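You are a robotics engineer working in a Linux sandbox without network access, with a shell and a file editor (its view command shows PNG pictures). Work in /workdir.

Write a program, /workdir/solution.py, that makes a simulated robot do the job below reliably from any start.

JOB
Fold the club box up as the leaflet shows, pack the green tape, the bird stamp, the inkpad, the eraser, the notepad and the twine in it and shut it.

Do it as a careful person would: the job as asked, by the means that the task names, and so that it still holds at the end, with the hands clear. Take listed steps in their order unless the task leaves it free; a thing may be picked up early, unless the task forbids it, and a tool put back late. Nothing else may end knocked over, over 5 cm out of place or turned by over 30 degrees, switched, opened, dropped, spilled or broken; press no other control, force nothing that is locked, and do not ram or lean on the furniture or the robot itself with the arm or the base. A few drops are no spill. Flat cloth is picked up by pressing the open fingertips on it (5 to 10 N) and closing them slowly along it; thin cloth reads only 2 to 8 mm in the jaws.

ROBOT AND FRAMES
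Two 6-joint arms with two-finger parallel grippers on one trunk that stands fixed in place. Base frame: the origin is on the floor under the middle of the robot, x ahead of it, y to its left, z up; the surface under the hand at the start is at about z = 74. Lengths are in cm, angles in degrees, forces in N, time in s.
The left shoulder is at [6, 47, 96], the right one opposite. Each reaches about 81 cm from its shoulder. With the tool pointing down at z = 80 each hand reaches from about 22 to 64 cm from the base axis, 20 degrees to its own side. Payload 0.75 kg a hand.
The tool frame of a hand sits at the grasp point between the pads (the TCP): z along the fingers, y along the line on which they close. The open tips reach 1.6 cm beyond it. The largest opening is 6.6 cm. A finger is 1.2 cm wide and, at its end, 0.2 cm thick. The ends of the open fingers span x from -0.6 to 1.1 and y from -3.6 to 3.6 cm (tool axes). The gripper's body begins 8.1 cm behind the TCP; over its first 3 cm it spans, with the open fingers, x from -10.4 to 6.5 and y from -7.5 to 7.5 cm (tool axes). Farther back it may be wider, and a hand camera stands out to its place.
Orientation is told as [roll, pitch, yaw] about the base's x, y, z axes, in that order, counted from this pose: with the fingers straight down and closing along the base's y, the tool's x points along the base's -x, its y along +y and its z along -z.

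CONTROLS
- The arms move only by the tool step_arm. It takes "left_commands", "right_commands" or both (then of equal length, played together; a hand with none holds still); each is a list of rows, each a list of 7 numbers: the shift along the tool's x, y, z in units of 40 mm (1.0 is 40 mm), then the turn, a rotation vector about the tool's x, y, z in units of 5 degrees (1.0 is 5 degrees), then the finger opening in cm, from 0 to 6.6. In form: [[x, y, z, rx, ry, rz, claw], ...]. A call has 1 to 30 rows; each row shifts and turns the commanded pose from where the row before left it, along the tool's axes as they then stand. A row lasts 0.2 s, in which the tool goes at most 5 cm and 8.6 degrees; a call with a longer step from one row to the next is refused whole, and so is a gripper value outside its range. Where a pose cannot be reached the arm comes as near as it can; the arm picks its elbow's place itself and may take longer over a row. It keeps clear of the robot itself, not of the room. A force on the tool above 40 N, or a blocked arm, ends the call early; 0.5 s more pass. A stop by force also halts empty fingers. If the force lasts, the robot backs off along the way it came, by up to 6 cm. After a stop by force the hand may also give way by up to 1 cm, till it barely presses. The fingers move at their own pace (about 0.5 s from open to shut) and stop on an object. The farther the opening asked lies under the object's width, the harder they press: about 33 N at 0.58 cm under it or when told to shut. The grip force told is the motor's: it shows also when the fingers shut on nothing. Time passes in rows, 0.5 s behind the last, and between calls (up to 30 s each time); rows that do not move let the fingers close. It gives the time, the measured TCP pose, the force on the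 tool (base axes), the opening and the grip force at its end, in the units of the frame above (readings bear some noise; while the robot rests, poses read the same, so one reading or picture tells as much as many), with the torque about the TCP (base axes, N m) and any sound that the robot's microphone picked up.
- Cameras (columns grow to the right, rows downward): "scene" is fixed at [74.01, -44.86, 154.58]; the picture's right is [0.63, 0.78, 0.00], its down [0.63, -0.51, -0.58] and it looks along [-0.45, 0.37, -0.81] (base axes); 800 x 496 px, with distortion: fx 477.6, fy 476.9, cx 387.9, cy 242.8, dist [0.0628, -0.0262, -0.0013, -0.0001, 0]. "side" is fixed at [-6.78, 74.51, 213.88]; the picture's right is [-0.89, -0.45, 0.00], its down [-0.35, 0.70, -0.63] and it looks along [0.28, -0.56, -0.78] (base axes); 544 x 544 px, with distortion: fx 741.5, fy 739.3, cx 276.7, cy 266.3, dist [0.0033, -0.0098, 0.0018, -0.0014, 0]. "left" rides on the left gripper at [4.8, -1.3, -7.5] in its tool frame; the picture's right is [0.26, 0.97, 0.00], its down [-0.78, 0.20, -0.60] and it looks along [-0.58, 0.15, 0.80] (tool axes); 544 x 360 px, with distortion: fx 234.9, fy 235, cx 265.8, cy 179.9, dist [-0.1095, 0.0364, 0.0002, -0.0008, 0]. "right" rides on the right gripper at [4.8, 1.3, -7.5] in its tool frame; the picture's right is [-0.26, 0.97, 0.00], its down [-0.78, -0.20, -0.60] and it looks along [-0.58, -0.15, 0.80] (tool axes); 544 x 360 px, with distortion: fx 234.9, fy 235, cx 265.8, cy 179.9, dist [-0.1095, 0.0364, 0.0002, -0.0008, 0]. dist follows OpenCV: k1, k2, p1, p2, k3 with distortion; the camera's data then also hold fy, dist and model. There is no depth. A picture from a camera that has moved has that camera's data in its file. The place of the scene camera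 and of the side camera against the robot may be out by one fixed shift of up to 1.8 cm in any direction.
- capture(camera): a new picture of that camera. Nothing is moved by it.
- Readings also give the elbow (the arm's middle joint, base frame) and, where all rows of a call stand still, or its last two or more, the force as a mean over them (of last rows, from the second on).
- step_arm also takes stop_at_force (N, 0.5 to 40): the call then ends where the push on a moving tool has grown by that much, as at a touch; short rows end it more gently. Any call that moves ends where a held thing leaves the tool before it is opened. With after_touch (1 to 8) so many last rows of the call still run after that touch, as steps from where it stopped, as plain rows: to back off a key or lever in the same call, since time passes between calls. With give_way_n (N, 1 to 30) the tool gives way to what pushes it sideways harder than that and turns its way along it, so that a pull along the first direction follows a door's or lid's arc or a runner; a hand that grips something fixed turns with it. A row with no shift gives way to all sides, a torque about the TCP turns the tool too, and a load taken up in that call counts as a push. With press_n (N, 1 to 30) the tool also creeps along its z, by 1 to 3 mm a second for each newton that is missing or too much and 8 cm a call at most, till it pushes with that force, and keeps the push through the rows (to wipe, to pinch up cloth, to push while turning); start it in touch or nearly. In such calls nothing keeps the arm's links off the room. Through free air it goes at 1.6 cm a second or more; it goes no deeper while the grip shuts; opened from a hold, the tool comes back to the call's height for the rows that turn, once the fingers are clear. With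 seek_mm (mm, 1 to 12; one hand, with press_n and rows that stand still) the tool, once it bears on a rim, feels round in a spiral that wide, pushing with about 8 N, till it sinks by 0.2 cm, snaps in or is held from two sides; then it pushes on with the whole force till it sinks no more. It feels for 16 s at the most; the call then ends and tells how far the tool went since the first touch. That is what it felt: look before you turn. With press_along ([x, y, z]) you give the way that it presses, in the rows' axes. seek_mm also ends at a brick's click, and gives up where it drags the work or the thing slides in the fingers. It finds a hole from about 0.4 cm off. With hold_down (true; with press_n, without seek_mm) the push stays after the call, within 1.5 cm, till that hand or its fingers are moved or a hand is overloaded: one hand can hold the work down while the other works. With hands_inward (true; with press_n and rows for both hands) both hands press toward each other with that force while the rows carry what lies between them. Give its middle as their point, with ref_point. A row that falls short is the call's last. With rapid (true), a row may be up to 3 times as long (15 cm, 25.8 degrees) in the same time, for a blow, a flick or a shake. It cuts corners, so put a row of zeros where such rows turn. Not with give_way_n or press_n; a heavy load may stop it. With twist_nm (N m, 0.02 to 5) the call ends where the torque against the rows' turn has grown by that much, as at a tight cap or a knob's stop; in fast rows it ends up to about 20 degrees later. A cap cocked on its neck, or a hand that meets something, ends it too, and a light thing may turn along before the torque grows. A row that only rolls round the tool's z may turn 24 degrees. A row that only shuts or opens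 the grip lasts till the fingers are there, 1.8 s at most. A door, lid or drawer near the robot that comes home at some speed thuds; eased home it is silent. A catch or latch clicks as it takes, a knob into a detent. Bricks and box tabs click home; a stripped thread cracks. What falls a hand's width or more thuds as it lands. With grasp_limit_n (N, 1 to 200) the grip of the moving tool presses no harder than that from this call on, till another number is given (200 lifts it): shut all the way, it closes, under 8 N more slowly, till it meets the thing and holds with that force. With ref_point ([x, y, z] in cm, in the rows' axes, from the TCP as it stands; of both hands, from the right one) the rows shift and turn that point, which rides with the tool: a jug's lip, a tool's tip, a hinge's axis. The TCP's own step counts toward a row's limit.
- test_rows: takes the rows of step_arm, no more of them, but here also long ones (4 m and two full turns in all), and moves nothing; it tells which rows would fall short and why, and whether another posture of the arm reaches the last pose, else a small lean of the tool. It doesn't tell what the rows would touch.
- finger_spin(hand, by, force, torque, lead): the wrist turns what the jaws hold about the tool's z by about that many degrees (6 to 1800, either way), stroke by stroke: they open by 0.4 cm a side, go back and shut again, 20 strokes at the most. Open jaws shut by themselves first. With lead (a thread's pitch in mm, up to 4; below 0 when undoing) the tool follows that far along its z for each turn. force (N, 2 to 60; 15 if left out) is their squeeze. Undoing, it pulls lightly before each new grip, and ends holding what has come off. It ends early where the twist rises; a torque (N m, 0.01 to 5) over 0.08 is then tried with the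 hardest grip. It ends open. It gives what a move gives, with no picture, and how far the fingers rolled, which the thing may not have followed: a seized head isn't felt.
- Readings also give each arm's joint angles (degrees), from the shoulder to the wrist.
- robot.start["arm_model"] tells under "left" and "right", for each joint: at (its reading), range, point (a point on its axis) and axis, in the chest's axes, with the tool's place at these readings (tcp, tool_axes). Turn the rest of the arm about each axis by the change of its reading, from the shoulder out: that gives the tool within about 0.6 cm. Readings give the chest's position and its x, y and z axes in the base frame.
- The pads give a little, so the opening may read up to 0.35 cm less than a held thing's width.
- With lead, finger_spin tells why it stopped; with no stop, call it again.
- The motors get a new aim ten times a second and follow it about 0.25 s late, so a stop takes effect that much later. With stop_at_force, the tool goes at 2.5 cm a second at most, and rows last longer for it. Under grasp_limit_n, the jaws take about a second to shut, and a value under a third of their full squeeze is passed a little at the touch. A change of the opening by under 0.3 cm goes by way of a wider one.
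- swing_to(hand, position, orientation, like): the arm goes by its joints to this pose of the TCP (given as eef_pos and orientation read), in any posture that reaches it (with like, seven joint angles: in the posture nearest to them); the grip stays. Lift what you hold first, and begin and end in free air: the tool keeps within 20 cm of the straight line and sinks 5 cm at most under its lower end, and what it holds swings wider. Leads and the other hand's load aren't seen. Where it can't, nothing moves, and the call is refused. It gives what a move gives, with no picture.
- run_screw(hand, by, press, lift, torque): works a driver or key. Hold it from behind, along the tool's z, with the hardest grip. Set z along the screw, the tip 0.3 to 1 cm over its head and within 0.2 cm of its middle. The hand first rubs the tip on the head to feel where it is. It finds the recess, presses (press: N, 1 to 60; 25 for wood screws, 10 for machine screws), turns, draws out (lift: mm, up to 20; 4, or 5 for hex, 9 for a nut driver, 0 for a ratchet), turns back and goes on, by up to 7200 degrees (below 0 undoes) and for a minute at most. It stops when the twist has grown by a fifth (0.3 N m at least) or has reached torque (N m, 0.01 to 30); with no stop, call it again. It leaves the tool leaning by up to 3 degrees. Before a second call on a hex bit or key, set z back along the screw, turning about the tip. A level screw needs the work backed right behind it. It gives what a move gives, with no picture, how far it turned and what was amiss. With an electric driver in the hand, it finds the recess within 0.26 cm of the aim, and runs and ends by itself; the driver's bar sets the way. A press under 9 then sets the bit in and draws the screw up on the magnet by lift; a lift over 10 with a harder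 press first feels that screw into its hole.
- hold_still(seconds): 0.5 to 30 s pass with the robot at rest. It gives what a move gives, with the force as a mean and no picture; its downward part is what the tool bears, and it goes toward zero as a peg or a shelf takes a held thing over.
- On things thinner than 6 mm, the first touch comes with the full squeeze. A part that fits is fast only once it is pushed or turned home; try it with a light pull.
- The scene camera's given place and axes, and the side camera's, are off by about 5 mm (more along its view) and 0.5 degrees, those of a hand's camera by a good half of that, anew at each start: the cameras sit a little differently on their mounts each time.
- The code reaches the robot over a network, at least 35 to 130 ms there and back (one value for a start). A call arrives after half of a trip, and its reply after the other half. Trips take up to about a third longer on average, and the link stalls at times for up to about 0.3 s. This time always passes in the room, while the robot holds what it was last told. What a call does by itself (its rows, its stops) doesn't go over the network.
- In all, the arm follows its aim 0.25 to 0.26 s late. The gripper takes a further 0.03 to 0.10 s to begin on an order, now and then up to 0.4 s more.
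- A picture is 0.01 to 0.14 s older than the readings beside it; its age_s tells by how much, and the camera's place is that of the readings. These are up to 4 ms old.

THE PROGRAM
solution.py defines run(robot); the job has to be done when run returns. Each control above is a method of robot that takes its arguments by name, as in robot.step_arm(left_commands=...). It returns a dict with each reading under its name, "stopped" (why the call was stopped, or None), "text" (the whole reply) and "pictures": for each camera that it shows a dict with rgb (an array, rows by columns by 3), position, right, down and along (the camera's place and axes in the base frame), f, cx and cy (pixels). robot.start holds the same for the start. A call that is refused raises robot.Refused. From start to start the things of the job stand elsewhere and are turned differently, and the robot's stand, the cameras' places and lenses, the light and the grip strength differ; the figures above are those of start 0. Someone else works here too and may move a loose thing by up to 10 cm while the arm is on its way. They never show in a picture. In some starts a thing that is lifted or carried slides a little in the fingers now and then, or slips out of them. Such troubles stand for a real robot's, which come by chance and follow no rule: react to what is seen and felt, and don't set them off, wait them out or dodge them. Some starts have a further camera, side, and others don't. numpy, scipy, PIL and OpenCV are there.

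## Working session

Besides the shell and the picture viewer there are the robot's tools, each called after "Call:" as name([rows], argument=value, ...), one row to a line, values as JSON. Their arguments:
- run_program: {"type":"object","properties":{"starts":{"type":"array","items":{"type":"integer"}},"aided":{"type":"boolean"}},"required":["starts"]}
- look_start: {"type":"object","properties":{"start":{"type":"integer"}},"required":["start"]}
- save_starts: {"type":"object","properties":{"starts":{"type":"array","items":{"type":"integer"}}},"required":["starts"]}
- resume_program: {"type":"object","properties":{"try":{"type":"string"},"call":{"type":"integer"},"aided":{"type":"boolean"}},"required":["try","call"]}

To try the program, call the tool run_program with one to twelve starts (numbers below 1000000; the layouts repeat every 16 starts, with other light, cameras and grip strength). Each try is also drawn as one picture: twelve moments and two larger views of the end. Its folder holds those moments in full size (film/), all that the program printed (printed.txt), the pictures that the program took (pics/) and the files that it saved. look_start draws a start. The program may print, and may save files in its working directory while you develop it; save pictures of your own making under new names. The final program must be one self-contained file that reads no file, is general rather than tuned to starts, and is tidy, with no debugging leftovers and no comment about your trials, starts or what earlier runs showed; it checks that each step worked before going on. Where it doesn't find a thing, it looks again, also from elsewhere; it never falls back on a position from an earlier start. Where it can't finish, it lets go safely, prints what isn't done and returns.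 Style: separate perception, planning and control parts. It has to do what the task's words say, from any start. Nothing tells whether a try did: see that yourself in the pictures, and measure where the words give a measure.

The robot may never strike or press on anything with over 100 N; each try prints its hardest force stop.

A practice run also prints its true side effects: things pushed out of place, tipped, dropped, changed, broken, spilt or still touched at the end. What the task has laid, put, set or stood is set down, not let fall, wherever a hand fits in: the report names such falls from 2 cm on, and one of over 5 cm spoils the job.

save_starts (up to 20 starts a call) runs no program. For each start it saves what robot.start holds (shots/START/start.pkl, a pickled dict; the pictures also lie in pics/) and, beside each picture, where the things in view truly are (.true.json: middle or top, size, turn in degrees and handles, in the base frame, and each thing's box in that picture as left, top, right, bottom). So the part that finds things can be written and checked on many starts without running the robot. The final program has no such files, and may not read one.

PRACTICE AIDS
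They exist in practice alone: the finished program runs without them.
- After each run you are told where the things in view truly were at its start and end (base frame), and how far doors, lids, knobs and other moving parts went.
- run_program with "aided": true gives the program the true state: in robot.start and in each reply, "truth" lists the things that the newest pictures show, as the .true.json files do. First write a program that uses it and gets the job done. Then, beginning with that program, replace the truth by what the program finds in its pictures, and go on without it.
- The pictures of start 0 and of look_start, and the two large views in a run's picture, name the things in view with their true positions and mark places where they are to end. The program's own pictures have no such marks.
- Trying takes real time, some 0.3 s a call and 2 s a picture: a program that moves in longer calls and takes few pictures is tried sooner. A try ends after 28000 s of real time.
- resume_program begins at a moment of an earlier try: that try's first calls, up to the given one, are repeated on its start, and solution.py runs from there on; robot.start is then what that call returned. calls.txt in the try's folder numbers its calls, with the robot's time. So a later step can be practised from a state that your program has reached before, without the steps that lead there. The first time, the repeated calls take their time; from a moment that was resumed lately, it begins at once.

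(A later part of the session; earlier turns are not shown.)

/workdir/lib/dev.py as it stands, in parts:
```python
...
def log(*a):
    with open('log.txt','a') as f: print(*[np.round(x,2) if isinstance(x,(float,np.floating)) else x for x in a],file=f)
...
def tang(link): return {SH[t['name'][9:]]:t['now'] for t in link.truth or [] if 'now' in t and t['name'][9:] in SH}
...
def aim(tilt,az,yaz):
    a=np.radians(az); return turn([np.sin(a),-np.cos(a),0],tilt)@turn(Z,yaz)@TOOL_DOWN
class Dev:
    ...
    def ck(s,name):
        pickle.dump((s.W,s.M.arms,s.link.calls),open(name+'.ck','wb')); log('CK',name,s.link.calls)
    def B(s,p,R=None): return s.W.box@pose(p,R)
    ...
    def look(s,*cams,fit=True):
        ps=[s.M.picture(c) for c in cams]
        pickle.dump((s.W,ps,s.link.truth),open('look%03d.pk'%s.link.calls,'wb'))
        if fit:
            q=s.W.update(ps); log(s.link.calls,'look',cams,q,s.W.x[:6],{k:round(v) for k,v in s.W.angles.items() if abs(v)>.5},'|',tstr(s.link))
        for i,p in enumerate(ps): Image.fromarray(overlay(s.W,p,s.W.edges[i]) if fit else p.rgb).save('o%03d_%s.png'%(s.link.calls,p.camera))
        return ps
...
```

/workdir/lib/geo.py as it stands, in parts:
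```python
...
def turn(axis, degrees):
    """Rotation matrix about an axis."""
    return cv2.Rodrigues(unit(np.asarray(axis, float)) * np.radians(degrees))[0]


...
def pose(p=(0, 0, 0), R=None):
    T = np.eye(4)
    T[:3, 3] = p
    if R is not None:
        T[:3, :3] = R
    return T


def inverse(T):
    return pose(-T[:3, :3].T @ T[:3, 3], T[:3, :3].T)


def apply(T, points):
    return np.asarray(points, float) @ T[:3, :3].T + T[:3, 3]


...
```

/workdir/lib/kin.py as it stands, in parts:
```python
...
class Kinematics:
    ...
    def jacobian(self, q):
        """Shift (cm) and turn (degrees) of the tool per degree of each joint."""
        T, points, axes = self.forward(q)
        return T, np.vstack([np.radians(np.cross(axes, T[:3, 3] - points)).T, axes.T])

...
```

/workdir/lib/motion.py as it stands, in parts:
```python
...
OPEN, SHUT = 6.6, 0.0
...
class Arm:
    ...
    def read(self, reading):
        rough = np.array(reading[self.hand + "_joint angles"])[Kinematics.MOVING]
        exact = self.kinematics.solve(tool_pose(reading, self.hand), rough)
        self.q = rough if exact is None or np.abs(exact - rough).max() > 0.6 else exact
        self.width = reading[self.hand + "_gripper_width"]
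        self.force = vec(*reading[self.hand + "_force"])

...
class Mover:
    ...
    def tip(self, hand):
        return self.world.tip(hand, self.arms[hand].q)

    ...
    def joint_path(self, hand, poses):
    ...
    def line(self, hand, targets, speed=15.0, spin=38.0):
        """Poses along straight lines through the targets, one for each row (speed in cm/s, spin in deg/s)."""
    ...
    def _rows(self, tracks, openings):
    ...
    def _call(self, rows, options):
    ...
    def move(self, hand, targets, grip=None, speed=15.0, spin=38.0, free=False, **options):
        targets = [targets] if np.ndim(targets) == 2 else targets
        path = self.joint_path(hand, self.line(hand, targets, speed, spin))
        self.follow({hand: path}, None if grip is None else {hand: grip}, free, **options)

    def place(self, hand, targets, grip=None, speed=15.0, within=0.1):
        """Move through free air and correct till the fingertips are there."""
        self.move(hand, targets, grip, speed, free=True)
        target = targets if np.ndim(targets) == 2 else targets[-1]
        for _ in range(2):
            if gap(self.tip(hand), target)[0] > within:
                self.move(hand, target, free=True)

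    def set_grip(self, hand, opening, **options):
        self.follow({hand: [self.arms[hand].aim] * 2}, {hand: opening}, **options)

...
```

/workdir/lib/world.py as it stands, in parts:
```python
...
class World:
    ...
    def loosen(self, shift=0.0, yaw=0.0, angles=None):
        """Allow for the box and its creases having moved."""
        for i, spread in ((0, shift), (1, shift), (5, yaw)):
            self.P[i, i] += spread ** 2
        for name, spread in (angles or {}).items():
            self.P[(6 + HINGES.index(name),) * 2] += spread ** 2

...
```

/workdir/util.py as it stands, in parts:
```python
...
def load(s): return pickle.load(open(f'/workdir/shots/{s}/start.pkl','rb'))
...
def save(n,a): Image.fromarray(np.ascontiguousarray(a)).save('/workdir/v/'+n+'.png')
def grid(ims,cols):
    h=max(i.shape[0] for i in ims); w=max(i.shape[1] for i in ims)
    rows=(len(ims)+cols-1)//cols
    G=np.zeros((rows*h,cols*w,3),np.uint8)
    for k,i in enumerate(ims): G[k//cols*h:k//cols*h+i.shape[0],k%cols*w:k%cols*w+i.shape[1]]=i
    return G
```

```bash
cd /workdir; cat >> lib/dev.py <<'EOF'
def startno(): return int(os.getcwd().split('start')[-1].split('_')[0].split('/')[0])
def tbox(link):
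    t=[t for t in link.truth or [] if t['name']=='club box']
    return t[0] if t else None
def record(d):
    """log command minus reading and joint torques after each follow"""
    M=d.M; old=M.follow; data=[]
    def follow(paths,*a,**k):
        old(paths,*a,**k)
        for h in paths:
            arm=M.arms[h]; T,J=arm.kinematics.jacobian(arm.q); r=M.reading
            tau=np.degrees(J[:3]).T@np.array(r[h+'_force'])/100+J[3:].T@np.array(r[h+'_ft_torque'])
            data.append((h,arm.command-arm.q,tau,arm.q.copy()))
        pickle.dump(data,open('stiff.pk','wb'))
    M.follow=follow
EOF
cat > solution.py <<'EOF'
import sys; sys.path[:0]=['/workdir/lib']
from dev import *
@guard
def run(robot):
    d=Dev(robot); M=d.M; B=d.B; W=d.W; record(d); v=startno()//16
    M.place('right',B([0,-12,10],aim(10,60,0))); d.look('right')
    M.place('right',B([-2,-14,5],aim(0,0,50))); d.look('right')
    def st(tag,h='right'):
        a=M.arms[h]; T=inverse(W.box)@M.tip(h); w=a.width
        log('  ',tag,'A',apply(T,[0,w/2,0])[1:],'B',apply(T,[0,-w/2,0])[1:],'w',w,'grip',M.reading[h+'_grip_force'],'F',(inverse(W.box)[:3,:3]@a.force),tang(d.link).get('side-'),tbox(d.link)['centre'],tbox(d.link)['yaw'])
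    if v<3:
        sq,press=[(12,.5),(8,.35),(18,.7)][v]
        def P(phi,dz,w,ay=-7.6): return B([0,ay,.15+dz],turn(-X,phi)@TOOL_DOWN)@pose([0,-w/2,0])
        M.place('right',P(-1.3,3,6.6)); d.look('right')
        M.place('right',P(-1.3,.7,6.6))
        M.move('right',P(-1.3,-press,6.6),speed=2); st('down')
        M.follow({'right':[M.arms['right'].aim]*6},{'right':SHUT},grasp_limit_n=sq); st('squeeze')
        M.follow({'right':[M.arms['right'].aim]*6}); st('wait')
        for phi in(2,5,10,16,22,28):
            M.move('right',P(phi,-press,6.1,-7.85),spin=10); st(phi)
        d.look('scene',fit=False)
        M.set_grip('right',OPEN); st('open')
        M.move('right',P(20,4,6.6),free=True); st('off')
        M.place('right',P(0,6,6.6)); d.look('right',fit=False)
    else:
        M.place('right',B([0,-22,14],aim(0,0,0)))
        M.place('left',B([-3,10,10],aim(30,-70,-60))); d.look('left')
        R=aim(35,-70,0)
        M.place('left',B([-1,1,3],R)); d.look('left')
        M.place('left',B([-1,1,1],R),SHUT)
        for z in(0,-.5,-1,-1.6): M.move('left',B([-1,1,z],R),speed=3); d.st('left',z)
        tilt,push=[(10,1.4),(25,1.4),(40,1.4)][v-3]
        W.loosen(.3,1); M.place('right',B([0,-13,6],aim(tilt,90,0))); d.look('right')
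        R=aim(tilt,90,0); g=OPEN; F=lambda y,z:B([0,y,z],R)@pose([0,-g/2*-1,0])
        M.place('right',F(-14.3,1),g)
        M.move('right',F(-14.3,-.1),speed=2); st('down')
        M.move('right',F(-13.68+push,-.05),speed=2); st('in')
        for a in(3,7,12,20,35):
            r=4.53-push; M.move('right',F(-9.15-r*np.cos(np.radians(a)),4.53*np.sin(np.radians(a))),speed=2); st(a)
        d.look('scene',fit=False)
        M.move('right',F(-15,4),free=True); st('off')
    d.ck('a')
EOF
```

```text
(no output)
```

Call:
run_program(starts=[0,16,32,48,64,80], aided=true)

```text
start 0: the program ran to its end; ended at 38 s after 26 calls; force stops 0; side effects: none; picture: runs/008_start0/film.png
truly, at the start (base frame, cm): club box middle [39.0, -12.1, 74.1], turned -84.0 degrees; green tape middle [31.0, 9.5, 74.9], turned -33.0 degrees; club box inside top [39.2, -12.0, 74.3], turned -84.0 degrees; bird stamp middle [36.7, -41.3, 75.0], turned 105.0 degrees; inkpad middle [48.3, -32.4, 74.9], turned 150.0 degrees; eraser middle [43.7, 7.7, 74.8], turned 138.0 degrees; notepad middle [51.2, 19.7, 74.8], turned -13.0 degrees; twine middle [48.1, -43.7, 75.0], turned -168.0 degrees; club box left side middle [37.8, -0.7, 74.1], turned to 0.0 degrees (shut 90.0, open 0.0); club box left front ear middle [29.7, -1.6, 74.1], turned to -0.0 degrees (shut 90.0, open 0.0); club box right front ear middle [32.1, -24.2, 74.1], turned to -0.0 degrees (shut 90.0, open 0.0); club box right side middle [40.2, -23.4, 74.1], turned to 0.0 degrees (shut 90.0, open 0.0); club box left back ear middle [45.6, 0.1, 74.1], turned to 0.0 degrees (shut 90.0, open 0.0); club box right back ear middle [48.0, -22.6, 74.1], turned to 0.0 degrees (shut 90.0, open 0.0); club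 box front wall middle [31.1, -12.9, 74.1], turned to -0.0 degrees (shut 90.0, open 0.0); club box left lid wing middle [53.4, -0.2, 74.1], turned to 0.0 degrees (shut 90.0, open 0.0)
truly, at the end (base frame, cm): club box middle [39.2, -11.0, 74.1], turned -84.0 degrees; green tape middle [31.0, 9.5, 74.9], turned -33.0 degrees; club box inside top [39.4, -11.0, 74.3], turned -84.0 degrees; bird stamp middle [36.7, -41.3, 75.0], turned 105.0 degrees; inkpad middle [48.3, -32.4, 74.9], turned 150.0 degrees; eraser middle [43.7, 7.7, 74.8], turned 138.0 degrees; notepad middle [51.2, 19.7, 74.8], turned -13.0 degrees; twine middle [48.1, -43.7, 75.0], turned -168.0 degrees; club box right side middle [40.3, -22.3, 74.2], turned to 0.6 degrees (shut 90.0, open 0.0); club box right back ear middle [48.2, -21.5, 74.2], turned to 0.5 degrees (shut 90.0, open 0.0); club box right front ear middle [32.2, -23.1, 74.2], turned to 0.5 degrees (shut 90.0, open 0.0); club box front wall middle [31.3, -11.8, 74.2], turned to 0.3 degrees (shut 90.0, open 0.0); club box back wall middle [47.1, -10.2, 74.2], turned to 0.0 degrees (shut 90.0, open 0.0); club box right lid wing middle [55.7, -19.7, 74.2], turned to 0.2 degrees (shut 90.0, open 0.0); club box wall top middle [28.7, -12.0, 74.2], turned to -0.0 degrees (shut 90.0, open 0.0); club box inner wall middle [26.2, -12.3, 74.2], turned to 0.0 degrees (shut 90.0, open 0.0)
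truly, parts that move: club box left side turns from 90 (shut) to 0 (open) degrees: 0 at the start, 0 to 0 on the way, 0 at the end; club box left front ear turns from 90 (shut) to 0 (open) degrees: -0 at the start, -0 to -0 on the way, -0 at the end; club box right front ear turns from 90 (shut) to 0 (open) degrees: -0 at the start, -0 to 0.5 on the way, 0.5 at the end; club box right side turns from 90 (shut) to 0 (open) degrees: 0 at the start, 0 to 7.8 on the way, 0.6 at the end; club box left back ear turns from 90 (shut) to 0 (open) degrees: 0 at the start, 0 to 0 on the way, 0 at the end; club box right back ear turns from 90 (shut) to 0 (open) degrees: 0 at the start, 0 to 0.5 on the way, 0.5 at the end; club box front wall turns from 90 (shut) to 0 (open) degrees: -0 at the start, -0 to 0.3 on the way, 0.3 at the end; club box left lid wing turns from 90 (shut) to 0 (open) degrees: 0 at the start, 0 to 0 on the way, 0 at the end

start 16: the program ran to its end; ended at 43 s after 28 calls; force stops 0; side effects: none; picture: runs/008_start16/film.png
truly, at the start (base frame, cm): club box middle [39.0, -12.1, 74.1], turned -84.0 degrees; green tape middle [31.0, 9.5, 74.9], turned -33.0 degrees; club box inside top [39.2, -12.0, 74.3], turned -84.0 degrees; bird stamp middle [36.7, -41.3, 75.0], turned 105.0 degrees; inkpad middle [48.3, -32.4, 74.9], turned 150.0 degrees; eraser middle [43.7, 7.7, 74.8], turned 138.0 degrees; notepad middle [51.2, 19.7, 74.8], turned -13.0 degrees; twine middle [48.1, -43.7, 75.0], turned -168.0 degrees; club box left side middle [37.8, -0.7, 74.1], turned to 0.0 degrees (shut 90.0, open 0.0); club box left front ear middle [29.7, -1.6, 74.1], turned to -0.0 degrees (shut 90.0, open 0.0); club box left back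 ear middle [45.6, 0.1, 74.1], turned to 0.0 degrees (shut 90.0, open 0.0); club box right back ear middle [48.0, -22.6, 74.1], turned to 0.0 degrees (shut 90.0, open 0.0); club box right side middle [40.2, -23.4, 74.1], turned to 0.0 degrees (shut 90.0, open 0.0); club box front wall middle [31.1, -12.9, 74.1], turned to -0.0 degrees (shut 90.0, open 0.0); club box right lid wing middle [55.6, -20.7, 74.1], turned to 0.0 degrees (shut 90.0, open 0.0); club box right front ear middle [32.1, -24.2, 74.1], turned to -0.0 degrees (shut 90.0, open 0.0)
truly, at the end (base frame, cm): club box middle [39.4, -12.6, 74.2], turned -83.0 degrees; green tape middle [31.0, 9.5, 74.9], turned -33.0 degrees; club box inside top [39.6, -12.6, 74.3], turned -83.0 degrees; bird stamp middle [36.7, -41.3, 75.0], turned 105.0 degrees; inkpad middle [48.3, -32.4, 74.9], turned 150.0 degrees; eraser middle [43.7, 7.7, 74.8], turned 138.0 degrees; notepad middle [51.2, 19.7, 74.8], turned -13.0 degrees; twine middle [48.1, -43.7, 75.0], turned -168.0 degrees; club box right side middle [40.8, -24.0, 74.2], turned to 0.9 degrees (shut 90.0, open 0.0); club box right front ear middle [32.7, -24.9, 74.2], turned to 0.0 degrees (shut 90.0, open 0.0); club box right back ear middle [48.6, -23.0, 74.2], turned to 0.3 degrees (shut 90.0, open 0.0); club box front wall middle [31.6, -13.6, 74.2], turned to 0.4 degrees (shut 90.0, open 0.0); club box back wall middle [47.3, -11.7, 74.2], turned to 0.0 degrees (shut 90.0, open 0.0); club box wall top middle [29.0, -13.9, 74.2], turned to 0.0 degrees (shut 90.0, open 0.0); club box right lid wing middle [56.2, -21.0, 74.2], turned to 0.0 degrees (shut 90.0, open 0.0); club box inner wall middle [26.5, -14.2, 74.2], turned to 0.0 degrees (shut 90.0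, open 0.0)
truly, parts that move: club box left side turns from 90 (shut) to 0 (open) degrees: 0 at the start, 0 to 0 on the way, 0 at the end; club box left front ear turns from 90 (shut) to 0 (open) degrees: -0 at the start, -0 to -0 on the way, -0 at the end; club box left back ear turns from 90 (shut) to 0 (open) degrees: 0 at the start, 0 to 0 on the way, 0 at the end; club box right back ear turns from 90 (shut) to 0 (open) degrees: 0 at the start, 0 to 0.3 on the way, 0.3 at the end; club box right side turns from 90 (shut) to 0 (open) degrees: 0 at the start, 0 to 4.2 on the way, 0.9 at the end; club box front wall turns from 90 (shut) to 0 (open) degrees: -0 at the start, -0 to 0.4 on the way, 0.4 at the end; club box right lid wing turns from 90 (shut) to 0 (open) degrees: 0 at the start, 0 to 0 on the way, 0 at the end; club box right front ear turns from 90 (shut) to 0 (open) degrees: -0 at the start, -0 to -0 on the way, 0 at the end

start 32: the program ran to its end; ended at 40 s after 28 calls; force stops 0; side effects: none; picture: runs/008_start32/film.png
truly, at the start (base frame, cm): club box middle [39.0, -12.1, 74.1], turned -84.0 degrees; green tape middle [31.0, 9.5, 74.9], turned -33.0 degrees; club box inside top [39.2, -12.0, 74.3], turned -84.0 degrees; bird stamp middle [36.7, -41.3, 75.0], turned 105.0 degrees; inkpad middle [48.3, -32.4, 74.9], turned 150.0 degrees; eraser middle [43.7, 7.7, 74.8], turned 138.0 degrees; notepad middle [51.2, 19.7, 74.8], turned -13.0 degrees; twine middle [48.1, -43.7, 75.0], turned -168.0 degrees; club box left side middle [37.8, -0.7, 74.1], turned to 0.0 degrees (shut 90.0, open 0.0); club box left front ear middle [29.7, -1.6, 74.1], turned to -0.0 degrees (shut 90.0, open 0.0); club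 box left back ear middle [45.6, 0.1, 74.1], turned to 0.0 degrees (shut 90.0, open 0.0); club box left lid wing middle [53.4, -0.2, 74.1], turned to 0.0 degrees (shut 90.0, open 0.0); club box front wall middle [31.1, -12.9, 74.1], turned to -0.0 degrees (shut 90.0, open 0.0); club box wall top middle [28.5, -13.2, 74.1], turned to -0.0 degrees (shut 90.0, open 0.0); club box right front ear middle [32.1, -24.2, 74.1], turned to -0.0 degrees (shut 90.0, open 0.0); club box back wall middle [46.9, -11.2, 74.1], turned to -0.0 degrees (shut 90.0, open 0.0)
truly, at the end (base frame, cm): club box middle [39.3, -10.9, 74.2], turned -84.0 degrees; green tape middle [31.0, 9.5, 74.9], turned -33.0 degrees; club box inside top [39.5, -10.8, 74.3], turned -84.0 degrees; bird stamp middle [36.7, -41.3, 75.0], turned 105.0 degrees; inkpad middle [48.3, -32.4, 74.9], turned 150.0 degrees; eraser middle [43.7, 7.7, 74.8], turned 138.0 degrees; notepad middle [51.2, 19.7, 74.8], turned -13.0 degrees; twine middle [48.1, -43.7, 75.0], turned -168.0 degrees; club box right side middle [40.4, -22.2, 74.2], turned to 0.4 degrees (shut 90.0, open 0.0); club box right front ear middle [32.3, -23.0, 74.2], turned to 0.5 degrees (shut 90.0, open 0.0); club box right back ear middle [48.3, -21.4, 74.2], turned to 0.5 degrees (shut 90.0, open 0.0); club box front wall middle [31.4, -11.7, 74.2], turned to 0.5 degrees (shut 90.0, open 0.0); club box back wall middle [47.2, -10.1, 74.2], turned to -0.0 degrees (shut 90.0, open 0.0); club box wall top middle [28.8, -11.9, 74.2], turned to -0.0 degrees (shut 90.0, open 0.0); club box right lid wing middle [55.8, -19.6, 74.2], turned to 0.1 degrees (shut 90.0, open 0.0); club box inner wall middle [26.3, -12.2, 74.2], turned to -0.0 degrees (shut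 90.0, open 0.0)
truly, parts that move: club box left side turns from 90 (shut) to 0 (open) degrees: 0 at the start, 0 to 0 on the way, 0 at the end; club box left front ear turns from 90 (shut) to 0 (open) degrees: -0 at the start, -0 to -0 on the way, -0 at the end; club box left back ear turns from 90 (shut) to 0 (open) degrees: 0 at the start, 0 to 0 on the way, 0 at the end; club box left lid wing turns from 90 (shut) to 0 (open) degrees: 0 at the start, 0 to 0 on the way, 0 at the end; club box front wall turns from 90 (shut) to 0 (open) degrees: -0 at the start, -0 to 0.7 on the way, 0.5 at the end; club box wall top turns from 90 (shut) to 0 (open) degrees: -0 at the start, -0 to -0 on the way, -0 at the end; club box right front ear turns from 90 (shut) to 0 (open) degrees: -0 at the start, -0 to 0.5 on the way, 0.5 at the end; club box back wall turns from 90 (shut) to 0 (open) degrees: -0 at the start, -0 to 0.1 on the way, -0 at the end

start 48: the program ran to its end; ended at 42 s after 37 calls; force stops 0; side effects: club box is still touched; picture: runs/008_start48/film.png
truly, at the start (base frame, cm): club box middle [39.0, -12.1, 74.1], turned -84.0 degrees; green tape middle [31.0, 9.5, 74.9], turned -33.0 degrees; club box inside top [39.2, -12.0, 74.3], turned -84.0 degrees; bird stamp middle [36.7, -41.3, 75.0], turned 105.0 degrees; inkpad middle [48.3, -32.4, 74.9], turned 150.0 degrees; eraser middle [43.7, 7.7, 74.8], turned 138.0 degrees; notepad middle [51.2, 19.7, 74.8], turned -13.0 degrees; twine middle [48.1, -43.7, 75.0], turned -168.0 degrees; club box left side middle [37.8, -0.7, 74.1], turned to 0.0 degrees (shut 90.0, open 0.0); club box left front ear middle [29.7, -1.6, 74.1], turned to -0.0 degrees (shut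 90.0, open 0.0); club box left back ear middle [45.6, 0.1, 74.1], turned to 0.0 degrees (shut 90.0, open 0.0); club box right side middle [40.2, -23.4, 74.1], turned to 0.0 degrees (shut 90.0, open 0.0); club box right back ear middle [48.0, -22.6, 74.1], turned to 0.0 degrees (shut 90.0, open 0.0); club box right front ear middle [32.1, -24.2, 74.1], turned to -0.0 degrees (shut 90.0, open 0.0); club box front wall middle [31.1, -12.9, 74.1], turned to -0.0 degrees (shut 90.0, open 0.0); club box wall top middle [28.5, -13.2, 74.1], turned to -0.0 degrees (shut 90.0, open 0.0)
truly, at the end (base frame, cm): club box middle [39.5, -12.8, 74.1], turned -83.0 degrees; green tape middle [31.0, 9.5, 74.9], turned -33.0 degrees; club box inside top [39.7, -12.8, 74.3], turned -83.0 degrees; bird stamp middle [36.7, -41.3, 75.0], turned 105.0 degrees; inkpad middle [48.3, -32.4, 74.9], turned 150.0 degrees; eraser middle [43.7, 7.7, 74.8], turned 138.0 degrees; notepad middle [51.2, 19.7, 74.8], turned -13.0 degrees; twine middle [48.1, -43.7, 75.0], turned -168.0 degrees; club box right side middle [40.8, -24.2, 74.1], turned to 0.0 degrees (shut 90.0, open 0.0); club box front wall middle [31.7, -13.7, 74.2], turned to 0.0 degrees (shut 90.0, open 0.0); club box back wall middle [47.4, -11.9, 74.1], turned to 0.0 degrees (shut 90.0, open 0.0); club box right back ear middle [48.7, -23.3, 74.2], turned to 0.1 degrees (shut 90.0, open 0.0); club box left side middle [38.2, -1.5, 74.2], turned to 0.0 degrees (shut 90.0, open 0.0); club box wall top middle [29.1, -14.0, 74.2], turned to -0.0 degrees (shut 90.0, open 0.0); club box right front ear middle [32.7, -25.1, 74.2], turned to 0.0 degrees (shut 90.0, open 0.0); club box left front ear middle [30.1, -2.4, 74.2], turned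 to 0.0 degrees (shut 90.0, open 0.0)
truly, parts that move: club box left side turns from 90 (shut) to 0 (open) degrees: 0 at the start, 0 to 0 on the way, 0 at the end; club box left front ear turns from 90 (shut) to 0 (open) degrees: -0 at the start, -0 to -0 on the way, 0 at the end; club box left back ear turns from 90 (shut) to 0 (open) degrees: 0 at the start, 0 to 0 on the way, 0 at the end; club box right side turns from 90 (shut) to 0 (open) degrees: 0 at the start, 0 to 10.8 on the way, 0 at the end; club box right back ear turns from 90 (shut) to 0 (open) degrees: 0 at the start, 0 to 0.1 on the way, 0.1 at the end; club box right front ear turns from 90 (shut) to 0 (open) degrees: -0 at the start, -0 to -0 on the way, 0 at the end; club box front wall turns from 90 (shut) to 0 (open) degrees: -0 at the start, -0 to -0 on the way, 0 at the end; club box wall top turns from 90 (shut) to 0 (open) degrees: -0 at the start, -0 to -0 on the way, -0 at the end

start 64: the program ran to its end; ended at 47 s after 40 calls; force stops 0; side effects: club box is still touched; picture: runs/008_start64/film.png
truly, at the start (base frame, cm): club box middle [39.0, -12.1, 74.1], turned -84.0 degrees; green tape middle [31.0, 9.5, 74.9], turned -33.0 degrees; club box inside top [39.2, -12.0, 74.3], turned -84.0 degrees; bird stamp middle [36.7, -41.3, 75.0], turned 105.0 degrees; inkpad middle [48.3, -32.4, 74.9], turned 150.0 degrees; eraser middle [43.7, 7.7, 74.8], turned 138.0 degrees; notepad middle [51.2, 19.7, 74.8], turned -13.0 degrees; twine middle [48.1, -43.7, 75.0], turned -168.0 degrees; club box left side middle [37.8, -0.7, 74.1], turned to 0.0 degrees (shut 90.0, open 0.0); club box left front ear middle [29.7, -1.6, 74.1], turned to -0.0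 degrees (shut 90.0, open 0.0); club box left back ear middle [45.6, 0.1, 74.1], turned to 0.0 degrees (shut 90.0, open 0.0); club box front wall middle [31.1, -12.9, 74.1], turned to -0.0 degrees (shut 90.0, open 0.0); club box left lid wing middle [53.4, -0.2, 74.1], turned to 0.0 degrees (shut 90.0, open 0.0); club box wall top middle [28.5, -13.2, 74.1], turned to -0.0 degrees (shut 90.0, open 0.0); club box back wall middle [46.9, -11.2, 74.1], turned to -0.0 degrees (shut 90.0, open 0.0); club box inner wall middle [26.0, -13.4, 74.1], turned to -0.0 degrees (shut 90.0, open 0.0)
truly, at the end (base frame, cm): club box middle [39.4, -12.6, 74.1], turned -83.0 degrees; green tape middle [31.0, 9.5, 74.9], turned -33.0 degrees; club box inside top [39.6, -12.6, 74.3], turned -83.0 degrees; bird stamp middle [36.7, -41.3, 75.0], turned 105.0 degrees; inkpad middle [48.3, -32.4, 74.9], turned 150.0 degrees; eraser middle [43.7, 7.7, 74.8], turned 138.0 degrees; notepad middle [51.2, 19.7, 74.8], turned -13.0 degrees; twine middle [48.1, -43.7, 75.0], turned -168.0 degrees; club box right side middle [40.7, -24.0, 74.2], turned to 0.7 degrees (shut 90.0, open 0.0); club box front wall middle [31.5, -13.5, 74.2], turned to 0.0 degrees (shut 90.0, open 0.0); club box back wall middle [47.3, -11.7, 74.1], turned to 0.0 degrees (shut 90.0, open 0.0); club box left side middle [38.1, -1.3, 74.2], turned to 0.0 degrees (shut 90.0, open 0.0); club box wall top middle [29.0, -13.8, 74.2], turned to -0.0 degrees (shut 90.0, open 0.0); club box right back ear middle [48.5, -23.0, 74.2], turned to 0.0 degrees (shut 90.0, open 0.0); club box right front ear middle [32.6, -24.9, 74.2], turned to 0.0 degrees (shut 90.0, open 0.0); club box left front ear middle [30.0, -2.2, 74.2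], turned to 0.0 degrees (shut 90.0, open 0.0)
truly, parts that move: club box left side turns from 90 (shut) to 0 (open) degrees: 0 at the start, 0 to 0 on the way, 0 at the end; club box left front ear turns from 90 (shut) to 0 (open) degrees: -0 at the start, -0 to -0 on the way, 0 at the end; club box left back ear turns from 90 (shut) to 0 (open) degrees: 0 at the start, 0 to 0 on the way, 0 at the end; club box front wall turns from 90 (shut) to 0 (open) degrees: -0 at the start, -0 to -0 on the way, 0 at the end; club box left lid wing turns from 90 (shut) to 0 (open) degrees: 0 at the start, 0 to 0 on the way, 0 at the end; club box wall top turns from 90 (shut) to 0 (open) degrees: -0 at the start, -0 to -0 on the way, -0 at the end; club box back wall turns from 90 (shut) to 0 (open) degrees: -0 at the start, -0 to -0 on the way, 0 at the end; club box inner wall turns from 90 (shut) to 0 (open) degrees: -0 at the start, -0 to -0 on the way, -0 at the end

start 80: the program ran to its end; ended at 35 s after 28 calls; force stops 1, the hardest at 40 N; side effects: club box is still touched; picture: runs/008_start80/film.png
truly, at the start (base frame, cm): club box middle [39.0, -12.1, 74.1], turned -84.0 degrees; green tape middle [31.0, 9.5, 74.9], turned -33.0 degrees; club box inside top [39.2, -12.0, 74.3], turned -84.0 degrees; bird stamp middle [36.7, -41.3, 75.0], turned 105.0 degrees; inkpad middle [48.3, -32.4, 74.9], turned 150.0 degrees; eraser middle [43.7, 7.7, 74.8], turned 138.0 degrees; notepad middle [51.2, 19.7, 74.8], turned -13.0 degrees; twine middle [48.1, -43.7, 75.0], turned -168.0 degrees; club box right front ear middle [32.1, -24.2, 74.1], turned to -0.0 degrees (shut 90.0, open 0.0); club box right side middle [40.2,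 -23.4, 74.1], turned to 0.0 degrees (shut 90.0, open 0.0); club box right back ear middle [48.0, -22.6, 74.1], turned to 0.0 degrees (shut 90.0, open 0.0); club box left front ear middle [29.7, -1.6, 74.1], turned to -0.0 degrees (shut 90.0, open 0.0); club box front wall middle [31.1, -12.9, 74.1], turned to -0.0 degrees (shut 90.0, open 0.0); club box wall top middle [28.5, -13.2, 74.1], turned to -0.0 degrees (shut 90.0, open 0.0); club box inner wall middle [26.0, -13.4, 74.1], turned to -0.0 degrees (shut 90.0, open 0.0); club box left side middle [37.8, -0.7, 74.1], turned to 0.0 degrees (shut 90.0, open 0.0)
truly, at the end (base frame, cm): club box middle [39.4, -12.9, 74.1], turned -84.0 degrees; green tape middle [31.0, 9.5, 74.9], turned -33.0 degrees; club box inside top [39.6, -12.9, 74.3], turned -84.0 degrees; bird stamp middle [36.7, -41.3, 75.0], turned 105.0 degrees; inkpad middle [48.3, -32.4, 74.9], turned 150.0 degrees; eraser middle [43.7, 7.7, 74.8], turned 138.0 degrees; notepad middle [51.2, 19.7, 74.8], turned -13.0 degrees; twine middle [48.1, -43.7, 75.0], turned -168.0 degrees; club box right side middle [40.7, -24.3, 74.2], turned to 0.1 degrees (shut 90.0, open 0.0); club box front wall middle [31.6, -13.8, 74.2], turned to 0.0 degrees (shut 90.0, open 0.0); club box right back ear middle [48.5, -23.4, 74.2], turned to 0.1 degrees (shut 90.0, open 0.0); club box back wall middle [47.3, -12.1, 74.2], turned to 0.0 degrees (shut 90.0, open 0.0); club box right front ear middle [32.6, -25.2, 74.2], turned to 0.0 degrees (shut 90.0, open 0.0); club box left side middle [38.2, -1.6, 74.2], turned to 0.0 degrees (shut 90.0, open 0.0); club box wall top middle [29.0, -14.1, 74.2], turned to -0.0 degrees (shut 90.0, open 0.0); club box left front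 ear middle [30.1, -2.5, 74.2], turned to 0.0 degrees (shut 90.0, open 0.0)
truly, parts that move: club box right front ear turns from 90 (shut) to 0 (open) degrees: -0 at the start, -0 to -0 on the way, 0 at the end; club box right side turns from 90 (shut) to 0 (open) degrees: 0 at the start, 0 to 0.1 on the way, 0.1 at the end; club box right back ear turns from 90 (shut) to 0 (open) degrees: 0 at the start, 0 to 0.1 on the way, 0.1 at the end; club box left front ear turns from 90 (shut) to 0 (open) degrees: -0 at the start, -0 to -0 on the way, 0 at the end; club box front wall turns from 90 (shut) to 0 (open) degrees: -0 at the start, -0 to -0 on the way, 0 at the end; club box wall top turns from 90 (shut) to 0 (open) degrees: -0 at the start, -0 to -0 on the way, -0 at the end; club box inner wall turns from 90 (shut) to 0 (open) degrees: -0 at the start, -0 to -0 on the way, -0 at the end; club box left side turns from 90 (shut) to 0 (open) degrees: 0 at the start, 0 to 0 on the way, 0 at the end
```

```bash
cd /workdir; for s in 0 32 48 64; do echo == $s; grep -v -e look -e mount -e fit -e CK runs/008_start$s/log.txt | cut -c1-130; done; tail -8 runs/008_start80/log.txt | cut -c1-150; cat > t9.py <<'EOF'
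import pickle,glob,numpy as np
np.set_printoptions(precision=2,suppress=True)
D=[x for f in glob.glob('runs/008*/stiff.pk') for x in pickle.load(open(f,'rb'))]
for h in('left','right'):
    e=np.array([x[1] for x in D if x[0]==h]); t=np.array([x[2] for x in D if x[0]==h])
    for j in range(6):
        A=np.c_[e[:,j],np.ones(len(e))]; c=np.linalg.lstsq(A,t[:,j],rcond=None)[0]
        print(h,j,'Nm/deg',c,'res',np.std(t[:,j]-A@c).round(3),'range',np.ptp(e[:,j]).round(2))
EOF
python3 t9.py
```

```text
== 0
   down A [-7.52  0.25] B [-14.11   0.08] w 6.59 grip 0.2 F [-8.61 -5.31 11.4 ] 0.0 [39.1, -12.0, 74.1] -84.0
   squeeze A [-8.11  0.24] B [-13.47   0.08] w 5.36 grip 9.4 F [-5.5  -2.53 11.6 ] 0.5 [39.2, -12.0, 74.1] -83.0
   wait A [-8.12  0.24] B [-13.44   0.08] w 5.33 grip 9.4 F [-5.65 -3.02 11.8 ] 0.5 [39.2, -12.0, 74.1] -83.0
   2 A [-8.47  0.24] B [-13.39   0.42] w 4.93 grip 7.9 F [-4.51 -5.45  8.8 ] 4.9 [39.2, -11.9, 74.1] -83.0
   5 A [-8.89  0.27] B [-13.3    0.66] w 4.43 grip 5.3 F [-4.69 -7.14  8.9 ] 7.8 [39.2, -11.9, 74.1] -84.0
   10 A [-9.23  0.29] B [-12.14   0.8 ] w 2.95 grip 0.1 F [-4.9  -2.59  5.  ] 0.0 [39.1, -11.9, 74.1] -84.0
   16 A [-10.14   0.34] B [-11.29   0.67] w 1.19 grip 0.2 F [-6.77 -4.1   1.7 ] -0.0 [39.0, -12.3, 74.2] -84.0
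   22 A [-10.69   0.81] B [-10.69   0.81] w 0.0 grip 0.1 F [-7.09 -5.18  1.5 ] -0.0 [39.0, -12.3, 74.2] -84.0
   28 A [-10.53   1.06] B [-10.53   1.06] w 0.0 grip 0.0 F [-6.06 -5.89  3.3 ] -0.0 [39.0, -12.3, 74.2] -84.0
   open A [-8.11  0.31] B [-13.77   3.4 ] w 6.44 grip 0.1 F [-1.91 -3.72 12.1 ] 0.6 [39.2, -11.2, 74.1] -84.0
   off A [-7.59  4.15] B [-13.76   6.44] w 6.59 grip 0.0 F [ 6.43  5.55 -2.1 ] 0.6 [39.2, -11.0, 74.1] -84.0
== 32
   down A [-7.51  0.19] B [-14.08   0.02] w 6.57 grip 0.1 F [-6.4  -3.44 16.7 ] 0.1 [39.1, -12.0, 74.1] -84.0
   squeeze A [-7.63  0.16] B [-13.52  -0.03] w 5.89 grip 15.6 F [-6.24 -3.86 18.5 ] 0.2 [39.1, -12.0, 74.1] -84.0
   wait A [-7.64  0.16] B [-13.52  -0.03] w 5.89 grip 14.5 F [-5.48 -4.24 17.4 ] 0.2 [39.2, -12.0, 74.1] -84.0
   2 A [-8.18  0.18] B [-13.24   0.31] w 5.07 grip 13.5 F [-8.81 -8.11 19.2 ] 4.0 [39.2, -11.7, 74.1] -84.0
   5 A [-9.22  0.22] B [-12.56   0.49] w 3.35 grip 0.1 F [-4.55 -5.85  9.3 ] 0.0 [39.1, -11.6, 74.1] -83.0
   10 A [-10.61   0.26] B [-10.86   0.3 ] w 0.26 grip 0.2 F [-5.3  -2.55  4.4 ] 0.0 [39.0, -12.4, 74.1] -83.0
   16 A [-10.83   0.26] B [-10.83   0.26] w 0.0 grip 25.8 F [-5.56 -4.94  2.4 ] -0.0 [39.0, -12.5, 74.1] -83.0
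   22 A [-10.64   0.55] B [-10.64   0.55] w 0.0 grip 25.7 F [-5.69 -5.23  2.  ] -0.0 [39.0, -12.5, 74.1] -83.0
   28 A [-10.59   0.8 ] B [-10.59   0.8 ] w 0.0 grip 26.1 F [-6.1  -6.29  1.7 ] -0.0 [39.0, -12.5, 74.1] -83.0
   open A [-8.15  0.28] B [-13.85   3.32] w 6.46 grip 0.0 F [-4.22 -7.5  11.1 ] 0.4 [39.3, -11.1, 74.1] -84.0
   off A [-7.67  3.93] B [-13.88   6.17] w 6.6 grip 0.1 F [ 7.34  5.65 -3.1 ] 0.4 [39.3, -10.9, 74.2] -84.0
== 48
20 0 l tip [-0.8   0.86  0.4 ] F [-4.24  8.39  6.2 ] w 0.0 | box [39.1, -12.2, 74.2] -84.0 t0
21 -0.5 l tip [-0.68  0.62  0.37] F [-5.    7.87  7.4 ] w 0.0 | box [39.2, -12.4, 74.1] -84.0 t0
22 -1 l tip [-0.6   0.4   0.33] F [-3.86 11.06 10.5 ] w 0.0 | box [39.3, -12.6, 74.1] -84.0 t0
23 -1.6 l tip [-0.49  0.22  0.33] F [-4.76 10.15 13.9 ] w 0.0 | box [39.4, -12.7, 74.1] -84.0 t0
   down A [-7.92  1.15] B [-14.41  -0.02] w 6.59 grip 0.0 F [-0.94 -0.3  12.1 ] 0.0 [39.5, -12.9, 74.1] -84.0
   in A [-7.16  1.03] B [-13.66  -0.02] w 6.59 grip 0.3 F [-11.81 -17.03  11.4 ] 0.0 [39.5, -12.9, 74.1] -84.0
   3 A [-7.12  1.03] B [-13.62  -0.03] w 6.59 grip 0.1 F [ -2.71 -12.88  -3.3 ] 0.1 [39.5, -12.8, 74.1] -83.0
   7 A [-7.12  1.07] B [-13.63   0.01] w 6.59 grip 0.2 F [  0.76 -13.36  -6.5 ] 0.5 [39.5, -12.8, 74.1] -83.0
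   12 A [-7.09  1.31] B [-13.6    0.25] w 6.59 grip 0.0 F [  1.61 -12.04  -6.4 ] 3.7 [39.5, -12.8, 74.1] -83.0
   20 A [-7.04  1.86] B [-13.54   0.81] w 6.59 grip 0.0 F [  1.14 -11.69  -5.2 ] 10.8 [39.5, -12.8, 74.1] -83.0
   35 A [-5.2   3.44] B [-11.69   2.28] w 6.59 grip 0.0 F [-1.56 -0.43 -4.9 ] 0.0 [39.5, -12.8, 74.1] -83.0
   off A [-8.51  4.88] B [-14.99   3.7 ] w 6.59 grip 0.1 F [ 5.4   3.44 -3.9 ] 0.0 [39.5, -12.8, 74.1] -83.0
== 64
21 0 l tip [-0.78  0.87  0.31] F [-2.44  5.29  3.2 ] w 0.0 | box [39.0, -12.1, 74.1] -84.0 t0
22 -0.5 l tip [-0.75  0.69  0.29] F [-4.54  9.14  6.4 ] w 0.0 | box [39.1, -12.2, 74.1] -84.0 t0
23 -1 l tip [-0.68  0.51  0.26] F [-4.9   9.58  8.4 ] w 0.0 | box [39.1, -12.4, 74.1] -84.0 t0
24 -1.6 l tip [-0.55  0.26  0.25] F [-5.12 10.31 12.  ] w 0.0 | box [39.3, -12.6, 74.1] -84.0 t0
   down A [-8.32  2.77] B [-14.3  -0. ] w 6.59 grip 0.0 F [-1.55 -2.14  8.1 ] 0.0 [39.3, -12.7, 74.1] -84.0
   in A [-7.55  2.69] B [-13.55  -0.03] w 6.59 grip 0.2 F [ -7.73 -15.13  12.4 ] 0.0 [39.4, -12.6, 74.1] -84.0
   3 A [-7.5   2.68] B [-13.5   -0.04] w 6.59 grip 0.2 F [ -0.35 -10.33  -4.8 ] 0.0 [39.4, -12.6, 74.1] -83.0
   7 A [-7.47  2.81] B [-13.48   0.11] w 6.59 grip 0.5 F [ 0.63 -8.72 -5.8 ] 1.8 [39.4, -12.6, 74.1] -83.0
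   12 A [-6.42  3.48] B [-12.41   0.73] w 6.59 grip 0.1 F [-0.44  0.55 -4.6 ] 0.7 [39.4, -12.6, 74.1] -83.0
   20 A [-6.19  4.01] B [-12.17   1.24] w 6.59 grip 0.0 F [-0.25  0.43 -5.2 ] 0.7 [39.4, -12.6, 74.1] -83.0
   35 A [-5.83  5.06] B [-11.81   2.29] w 6.59 grip 0.1 F [-1.05 -0.39 -6.3 ] 0.7 [39.4, -12.6, 74.1] -83.0
   off A [-9.05  6.62] B [-15.02   3.83] w 6.59 grip 0.0 F [ 6.74  1.76 -4.2 ] 0.7 [39.4, -12.6, 74.1] -83.0
    ~~~^^^^^^^^^^^^^^
  File "/workdir/lib/motion.py", line 111, in follow
    self._call({h: r[first:first + 30] for h, r in rows.items()}, options)
    ~~~~~~~~~~^^^^^^^^^^^^^^^^^^^^^^^^^^^^^^^^^^^^^^^^^^^^^^^^^^^^^^^^^^^^
  File "/workdir/lib/motion.py", line 142, in _call
    raise Trouble(str(reply["stopped"] or short[0]))
motion.Trouble: stopped in row 7 (right hand): the force on the tool passed its limit at 40 N (the readings are from after the stop); the commanded po

left 0 Nm/deg [-1.21  0.11] res 0.383 range 0.42
left 1 Nm/deg [-1.37 -1.01] res 1.458 range 4.4
left 2 Nm/deg [-2.53  0.11] res 1.176 range 1.38
left 3 Nm/deg [ 0.05 -0.  ] res 0.071 range 1.48
left 4 Nm/deg [-0.52  0.18] res 0.919 range 1.38
left 5 Nm/deg [ 0.   -0.01] res 0.027 range 1.68
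right 0 Nm/deg [-2.22  0.02] res 0.459 range 2.28
right 1 Nm/deg [-1.23 -0.85] res 1.451 range 3.9
right 2 Nm/deg [-3.46  0.49] res 0.912 range 2.0
right 3 Nm/deg [-0.74  0.1 ] res 0.368 range 2.17
right 4 Nm/deg [-0.44  0.29] res 1.097 range 1.99
right 5 Nm/deg [-0.07 -0.01] res 0.047 range 2.02
```

```bash
cd /workdir; cat >> t9.py <<'EOF'
import cv2
from util import *
ims=[]
for j in range(6):
    im=np.full((260,330,3),255,np.uint8); E=max(abs(x[1][j]) for x in D); Tm=max(abs(x[2][j]) for x in D)
    cv2.line(im,(165,0),(165,260),(200,200,200)); cv2.line(im,(0,130),(330,130),(200,200,200))
    for h,e,t,q in D: cv2.circle(im,(int(165+160*e[j]/E),int(130+125*t[j]/Tm)),2,(255,0,0) if h=='left' else (0,0,255),-1)
    cv2.putText(im,'j%d e%.2f t%.2f'%(j,E,Tm),(4,14),0,.5,(0,0,0)); ims.append(im)
save('a',grid(ims,3))
EOF
python3 t9.py >/dev/null
```

```text
(no output)
```

View /workdir/v/a.png

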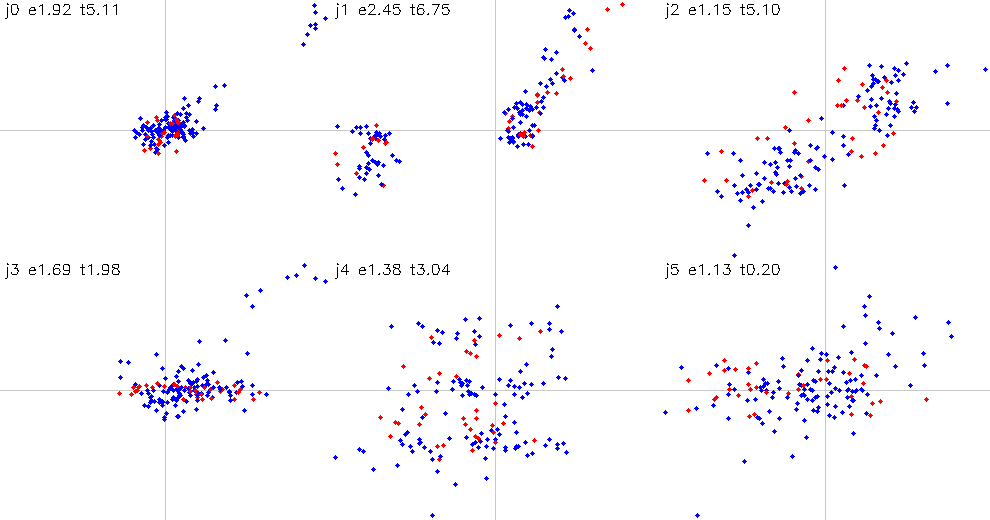

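```bash
cd /workdir; cat > solution.py <<'EOF'
import sys; sys.path[:0]=['/workdir/lib']
from dev import *
@guard
def run(robot):
    d=Dev(robot); M=d.M; B=d.B; W=d.W
    M.place('left',B([-3,10,10],aim(30,-70,-60))); d.look('left')
    M.place('left',B([-1,8,4],aim(35,-70,0))); d.look('left')
    M.place('left',B([-3,20,15],aim(10,-70,0)))
    M.place('right',B([0,-12,10],aim(10,60,0))); d.look('right')
    M.place('right',B([-2,-14,5],aim(0,0,50))); d.look('right')
    M.place('right',B([0,-11,5],aim(0,0,0))); d.look('right')
    d.ck('a')
    out=[]; arm=M.arms['right']
    for R in(aim(0,0,0),aim(35,90,0),aim(30,0,0),aim(30,200,40)):
        M.place('right',B([-4,-20,5],R),SHUT)
        M.place('right',B([-4,-20,1],R))
        for dx,dy,z in[(0,0,0),(0,0,-.2),(0,0,-.4),(0,0,-.6),(0,0,-.8),(.3,0,-.8),(.6,0,-.8),(0,0,-.8),(-.3,0,-.8),(-.6,0,-.8),(0,0,-.8),(0,.3,-.8),(0,.6,-.8),(0,0,-.8),(0,-.3,-.8),(0,-.6,-.8),(0,0,-.8)]:
            q=M.joint_path('right',[B([-4+dx,-20+dy,z+.15],R)])[0]
            if z==0: M.follow({'right':[q]*2}); lag=arm.command-q; sense=arm.sense.copy()
            else:
                rows=M._rows({'right':[arm.command]+[q+lag]*4},{'right':[0]*4}); M._call(rows,{}); arm.command=q+lag; arm.aim=q
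            T,J=arm.kinematics.jacobian(arm.q); r=M.reading
            tau=np.degrees(J[:3]).T@np.array(r['right_force'])/100+J[3:].T@np.array(r['right_ft_torque'])
            out.append((arm.command-arm.q,tau,arm.q.copy(),r['right_force'],(inverse(W.box)@M.tip('right'))[:3,3]))
        M.move('right',B([-4,-20,5],R),free=True)
    pickle.dump(out,open('stiff.pk','wb'))
EOF
```

```text
(no output)
```

Call:
run_program(starts=[0], aided=true)

```text
start 0: the program ran to its end; ended at 42 s after 33 calls; force stops 1, the hardest at 40 N; side effects: none; picture: runs/009_start0/film.png
truly, at the start (base frame, cm): club box middle [39.0, -12.1, 74.1], turned -84.0 degrees; green tape middle [31.0, 9.5, 74.9], turned -33.0 degrees; club box inside top [39.2, -12.0, 74.3], turned -84.0 degrees; bird stamp middle [36.7, -41.3, 75.0], turned 105.0 degrees; inkpad middle [48.3, -32.4, 74.9], turned 150.0 degrees; eraser middle [43.7, 7.7, 74.8], turned 138.0 degrees; notepad middle [51.2, 19.7, 74.8], turned -13.0 degrees; twine middle [48.1, -43.7, 75.0], turned -168.0 degrees; club box left side middle [37.8, -0.7, 74.1], turned to 0.0 degrees (shut 90.0, open 0.0); club box left front ear middle [29.7, -1.6, 74.1], turned to -0.0 degrees (shut 90.0, open 0.0); club box right front ear middle [32.1, -24.2, 74.1], turned to -0.0 degrees (shut 90.0, open 0.0); club box right side middle [40.2, -23.4, 74.1], turned to 0.0 degrees (shut 90.0, open 0.0); club box left back ear middle [45.6, 0.1, 74.1], turned to 0.0 degrees (shut 90.0, open 0.0); club box right back ear middle [48.0, -22.6, 74.1], turned to 0.0 degrees (shut 90.0, open 0.0); club box front wall middle [31.1, -12.9, 74.1], turned to -0.0 degrees (shut 90.0, open 0.0); club box left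 lid wing middle [53.4, -0.2, 74.1], turned to 0.0 degrees (shut 90.0, open 0.0)
truly, at the end (base frame, cm): club box middle [39.0, -12.1, 74.1], turned -84.0 degrees; green tape middle [31.0, 9.5, 74.9], turned -33.0 degrees; club box inside top [39.2, -12.0, 74.3], turned -84.0 degrees; bird stamp middle [36.7, -41.3, 75.0], turned 105.0 degrees; inkpad middle [48.3, -32.4, 74.9], turned 150.0 degrees; eraser middle [43.7, 7.7, 74.8], turned 138.0 degrees; notepad middle [51.2, 19.7, 74.8], turned -13.0 degrees; twine middle [48.1, -43.7, 75.0], turned -168.0 degrees; club box right side middle [40.2, -23.4, 74.1], turned to 0.0 degrees (shut 90.0, open 0.0); club box right front ear middle [32.1, -24.2, 74.1], turned to -0.0 degrees (shut 90.0, open 0.0); club box right back ear middle [48.0, -22.6, 74.1], turned to 0.0 degrees (shut 90.0, open 0.0); club box left side middle [37.8, -0.7, 74.1], turned to 0.0 degrees (shut 90.0, open 0.0); club box left front ear middle [29.7, -1.6, 74.1], turned to -0.0 degrees (shut 90.0, open 0.0); club box front wall middle [31.1, -12.9, 74.1], turned to -0.0 degrees (shut 90.0, open 0.0); club box wall top middle [28.5, -13.2, 74.1], turned to -0.0 degrees (shut 90.0, open 0.0); club box right lid wing middle [55.6, -20.7, 74.1], turned to 0.0 degrees (shut 90.0, open 0.0)
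truly, parts that move: club box left side turns from 90 (shut) to 0 (open) degrees: 0 at the start, 0 to 0 on the way, 0 at the end; club box left front ear turns from 90 (shut) to 0 (open) degrees: -0 at the start, -0 to -0 on the way, -0 at the end; club box right front ear turns from 90 (shut) to 0 (open) degrees: -0 at the start, -0 to -0 on the way, -0 at the end; club box right side turns from 90 (shut) to 0 (open) degrees: 0 at the start, 0 to 0 on the way, 0 at the end; club box left back ear turns from 90 (shut) to 0 (open) degrees: 0 at the start, 0 to 0 on the way, 0 at the end; club box right back ear turns from 90 (shut) to 0 (open) degrees: 0 at the start, 0 to 0 on the way, 0 at the end; club box front wall turns from 90 (shut) to 0 (open) degrees: -0 at the start, -0 to -0 on the way, -0 at the end; club box left lid wing turns from 90 (shut) to 0 (open) degrees: 0 at the start, 0 to 0 on the way, 0 at the end
```

```bash
cd /workdir; tail -12 runs/009_start0/log.txt | cut -c1-140 | grep -v '^ '; python3 - <<'EOF'
s=open('solution.py').read()
a=s.index("    M.place('left',B([-3,10,10]"); b=s.index("    out=[]")
s=s[:a]+s[b:]
s=s.replace("Dev(robot)","Dev(robot,'009_start0/a')").replace("(0,0,-.6),(0,0,-.8),","(0,0,-.6),").replace("-.8)","-.6)").replace("(.3,0","(.2,0").replace("(.6,0","(.4,0").replace("(-.3,0","(-.2,0").replace("(-.6,0","(-.4,0").replace("(0,.3","(0,.2").replace("(0,.6","(0,.4").replace("(0,-.3","(0,-.2").replace("(0,-.6","(0,-.4")
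s=s.replace("        M.move('right',B([-4,-20,5],R),free=True)\n    pickle","        M.move('right',B([-4,-20,5],R),free=True)\n        pickle")
open('solution.py','w').write(s)
EOF
grep CK runs/009_start0/log.txt
```

```text
CK a 22
Traceback (most recent call last):
motion.Trouble: stopped in row 3 (right hand): the force on the tool passed its limit at 40 N (the readings are from after the stop); the co

CK a 22
```

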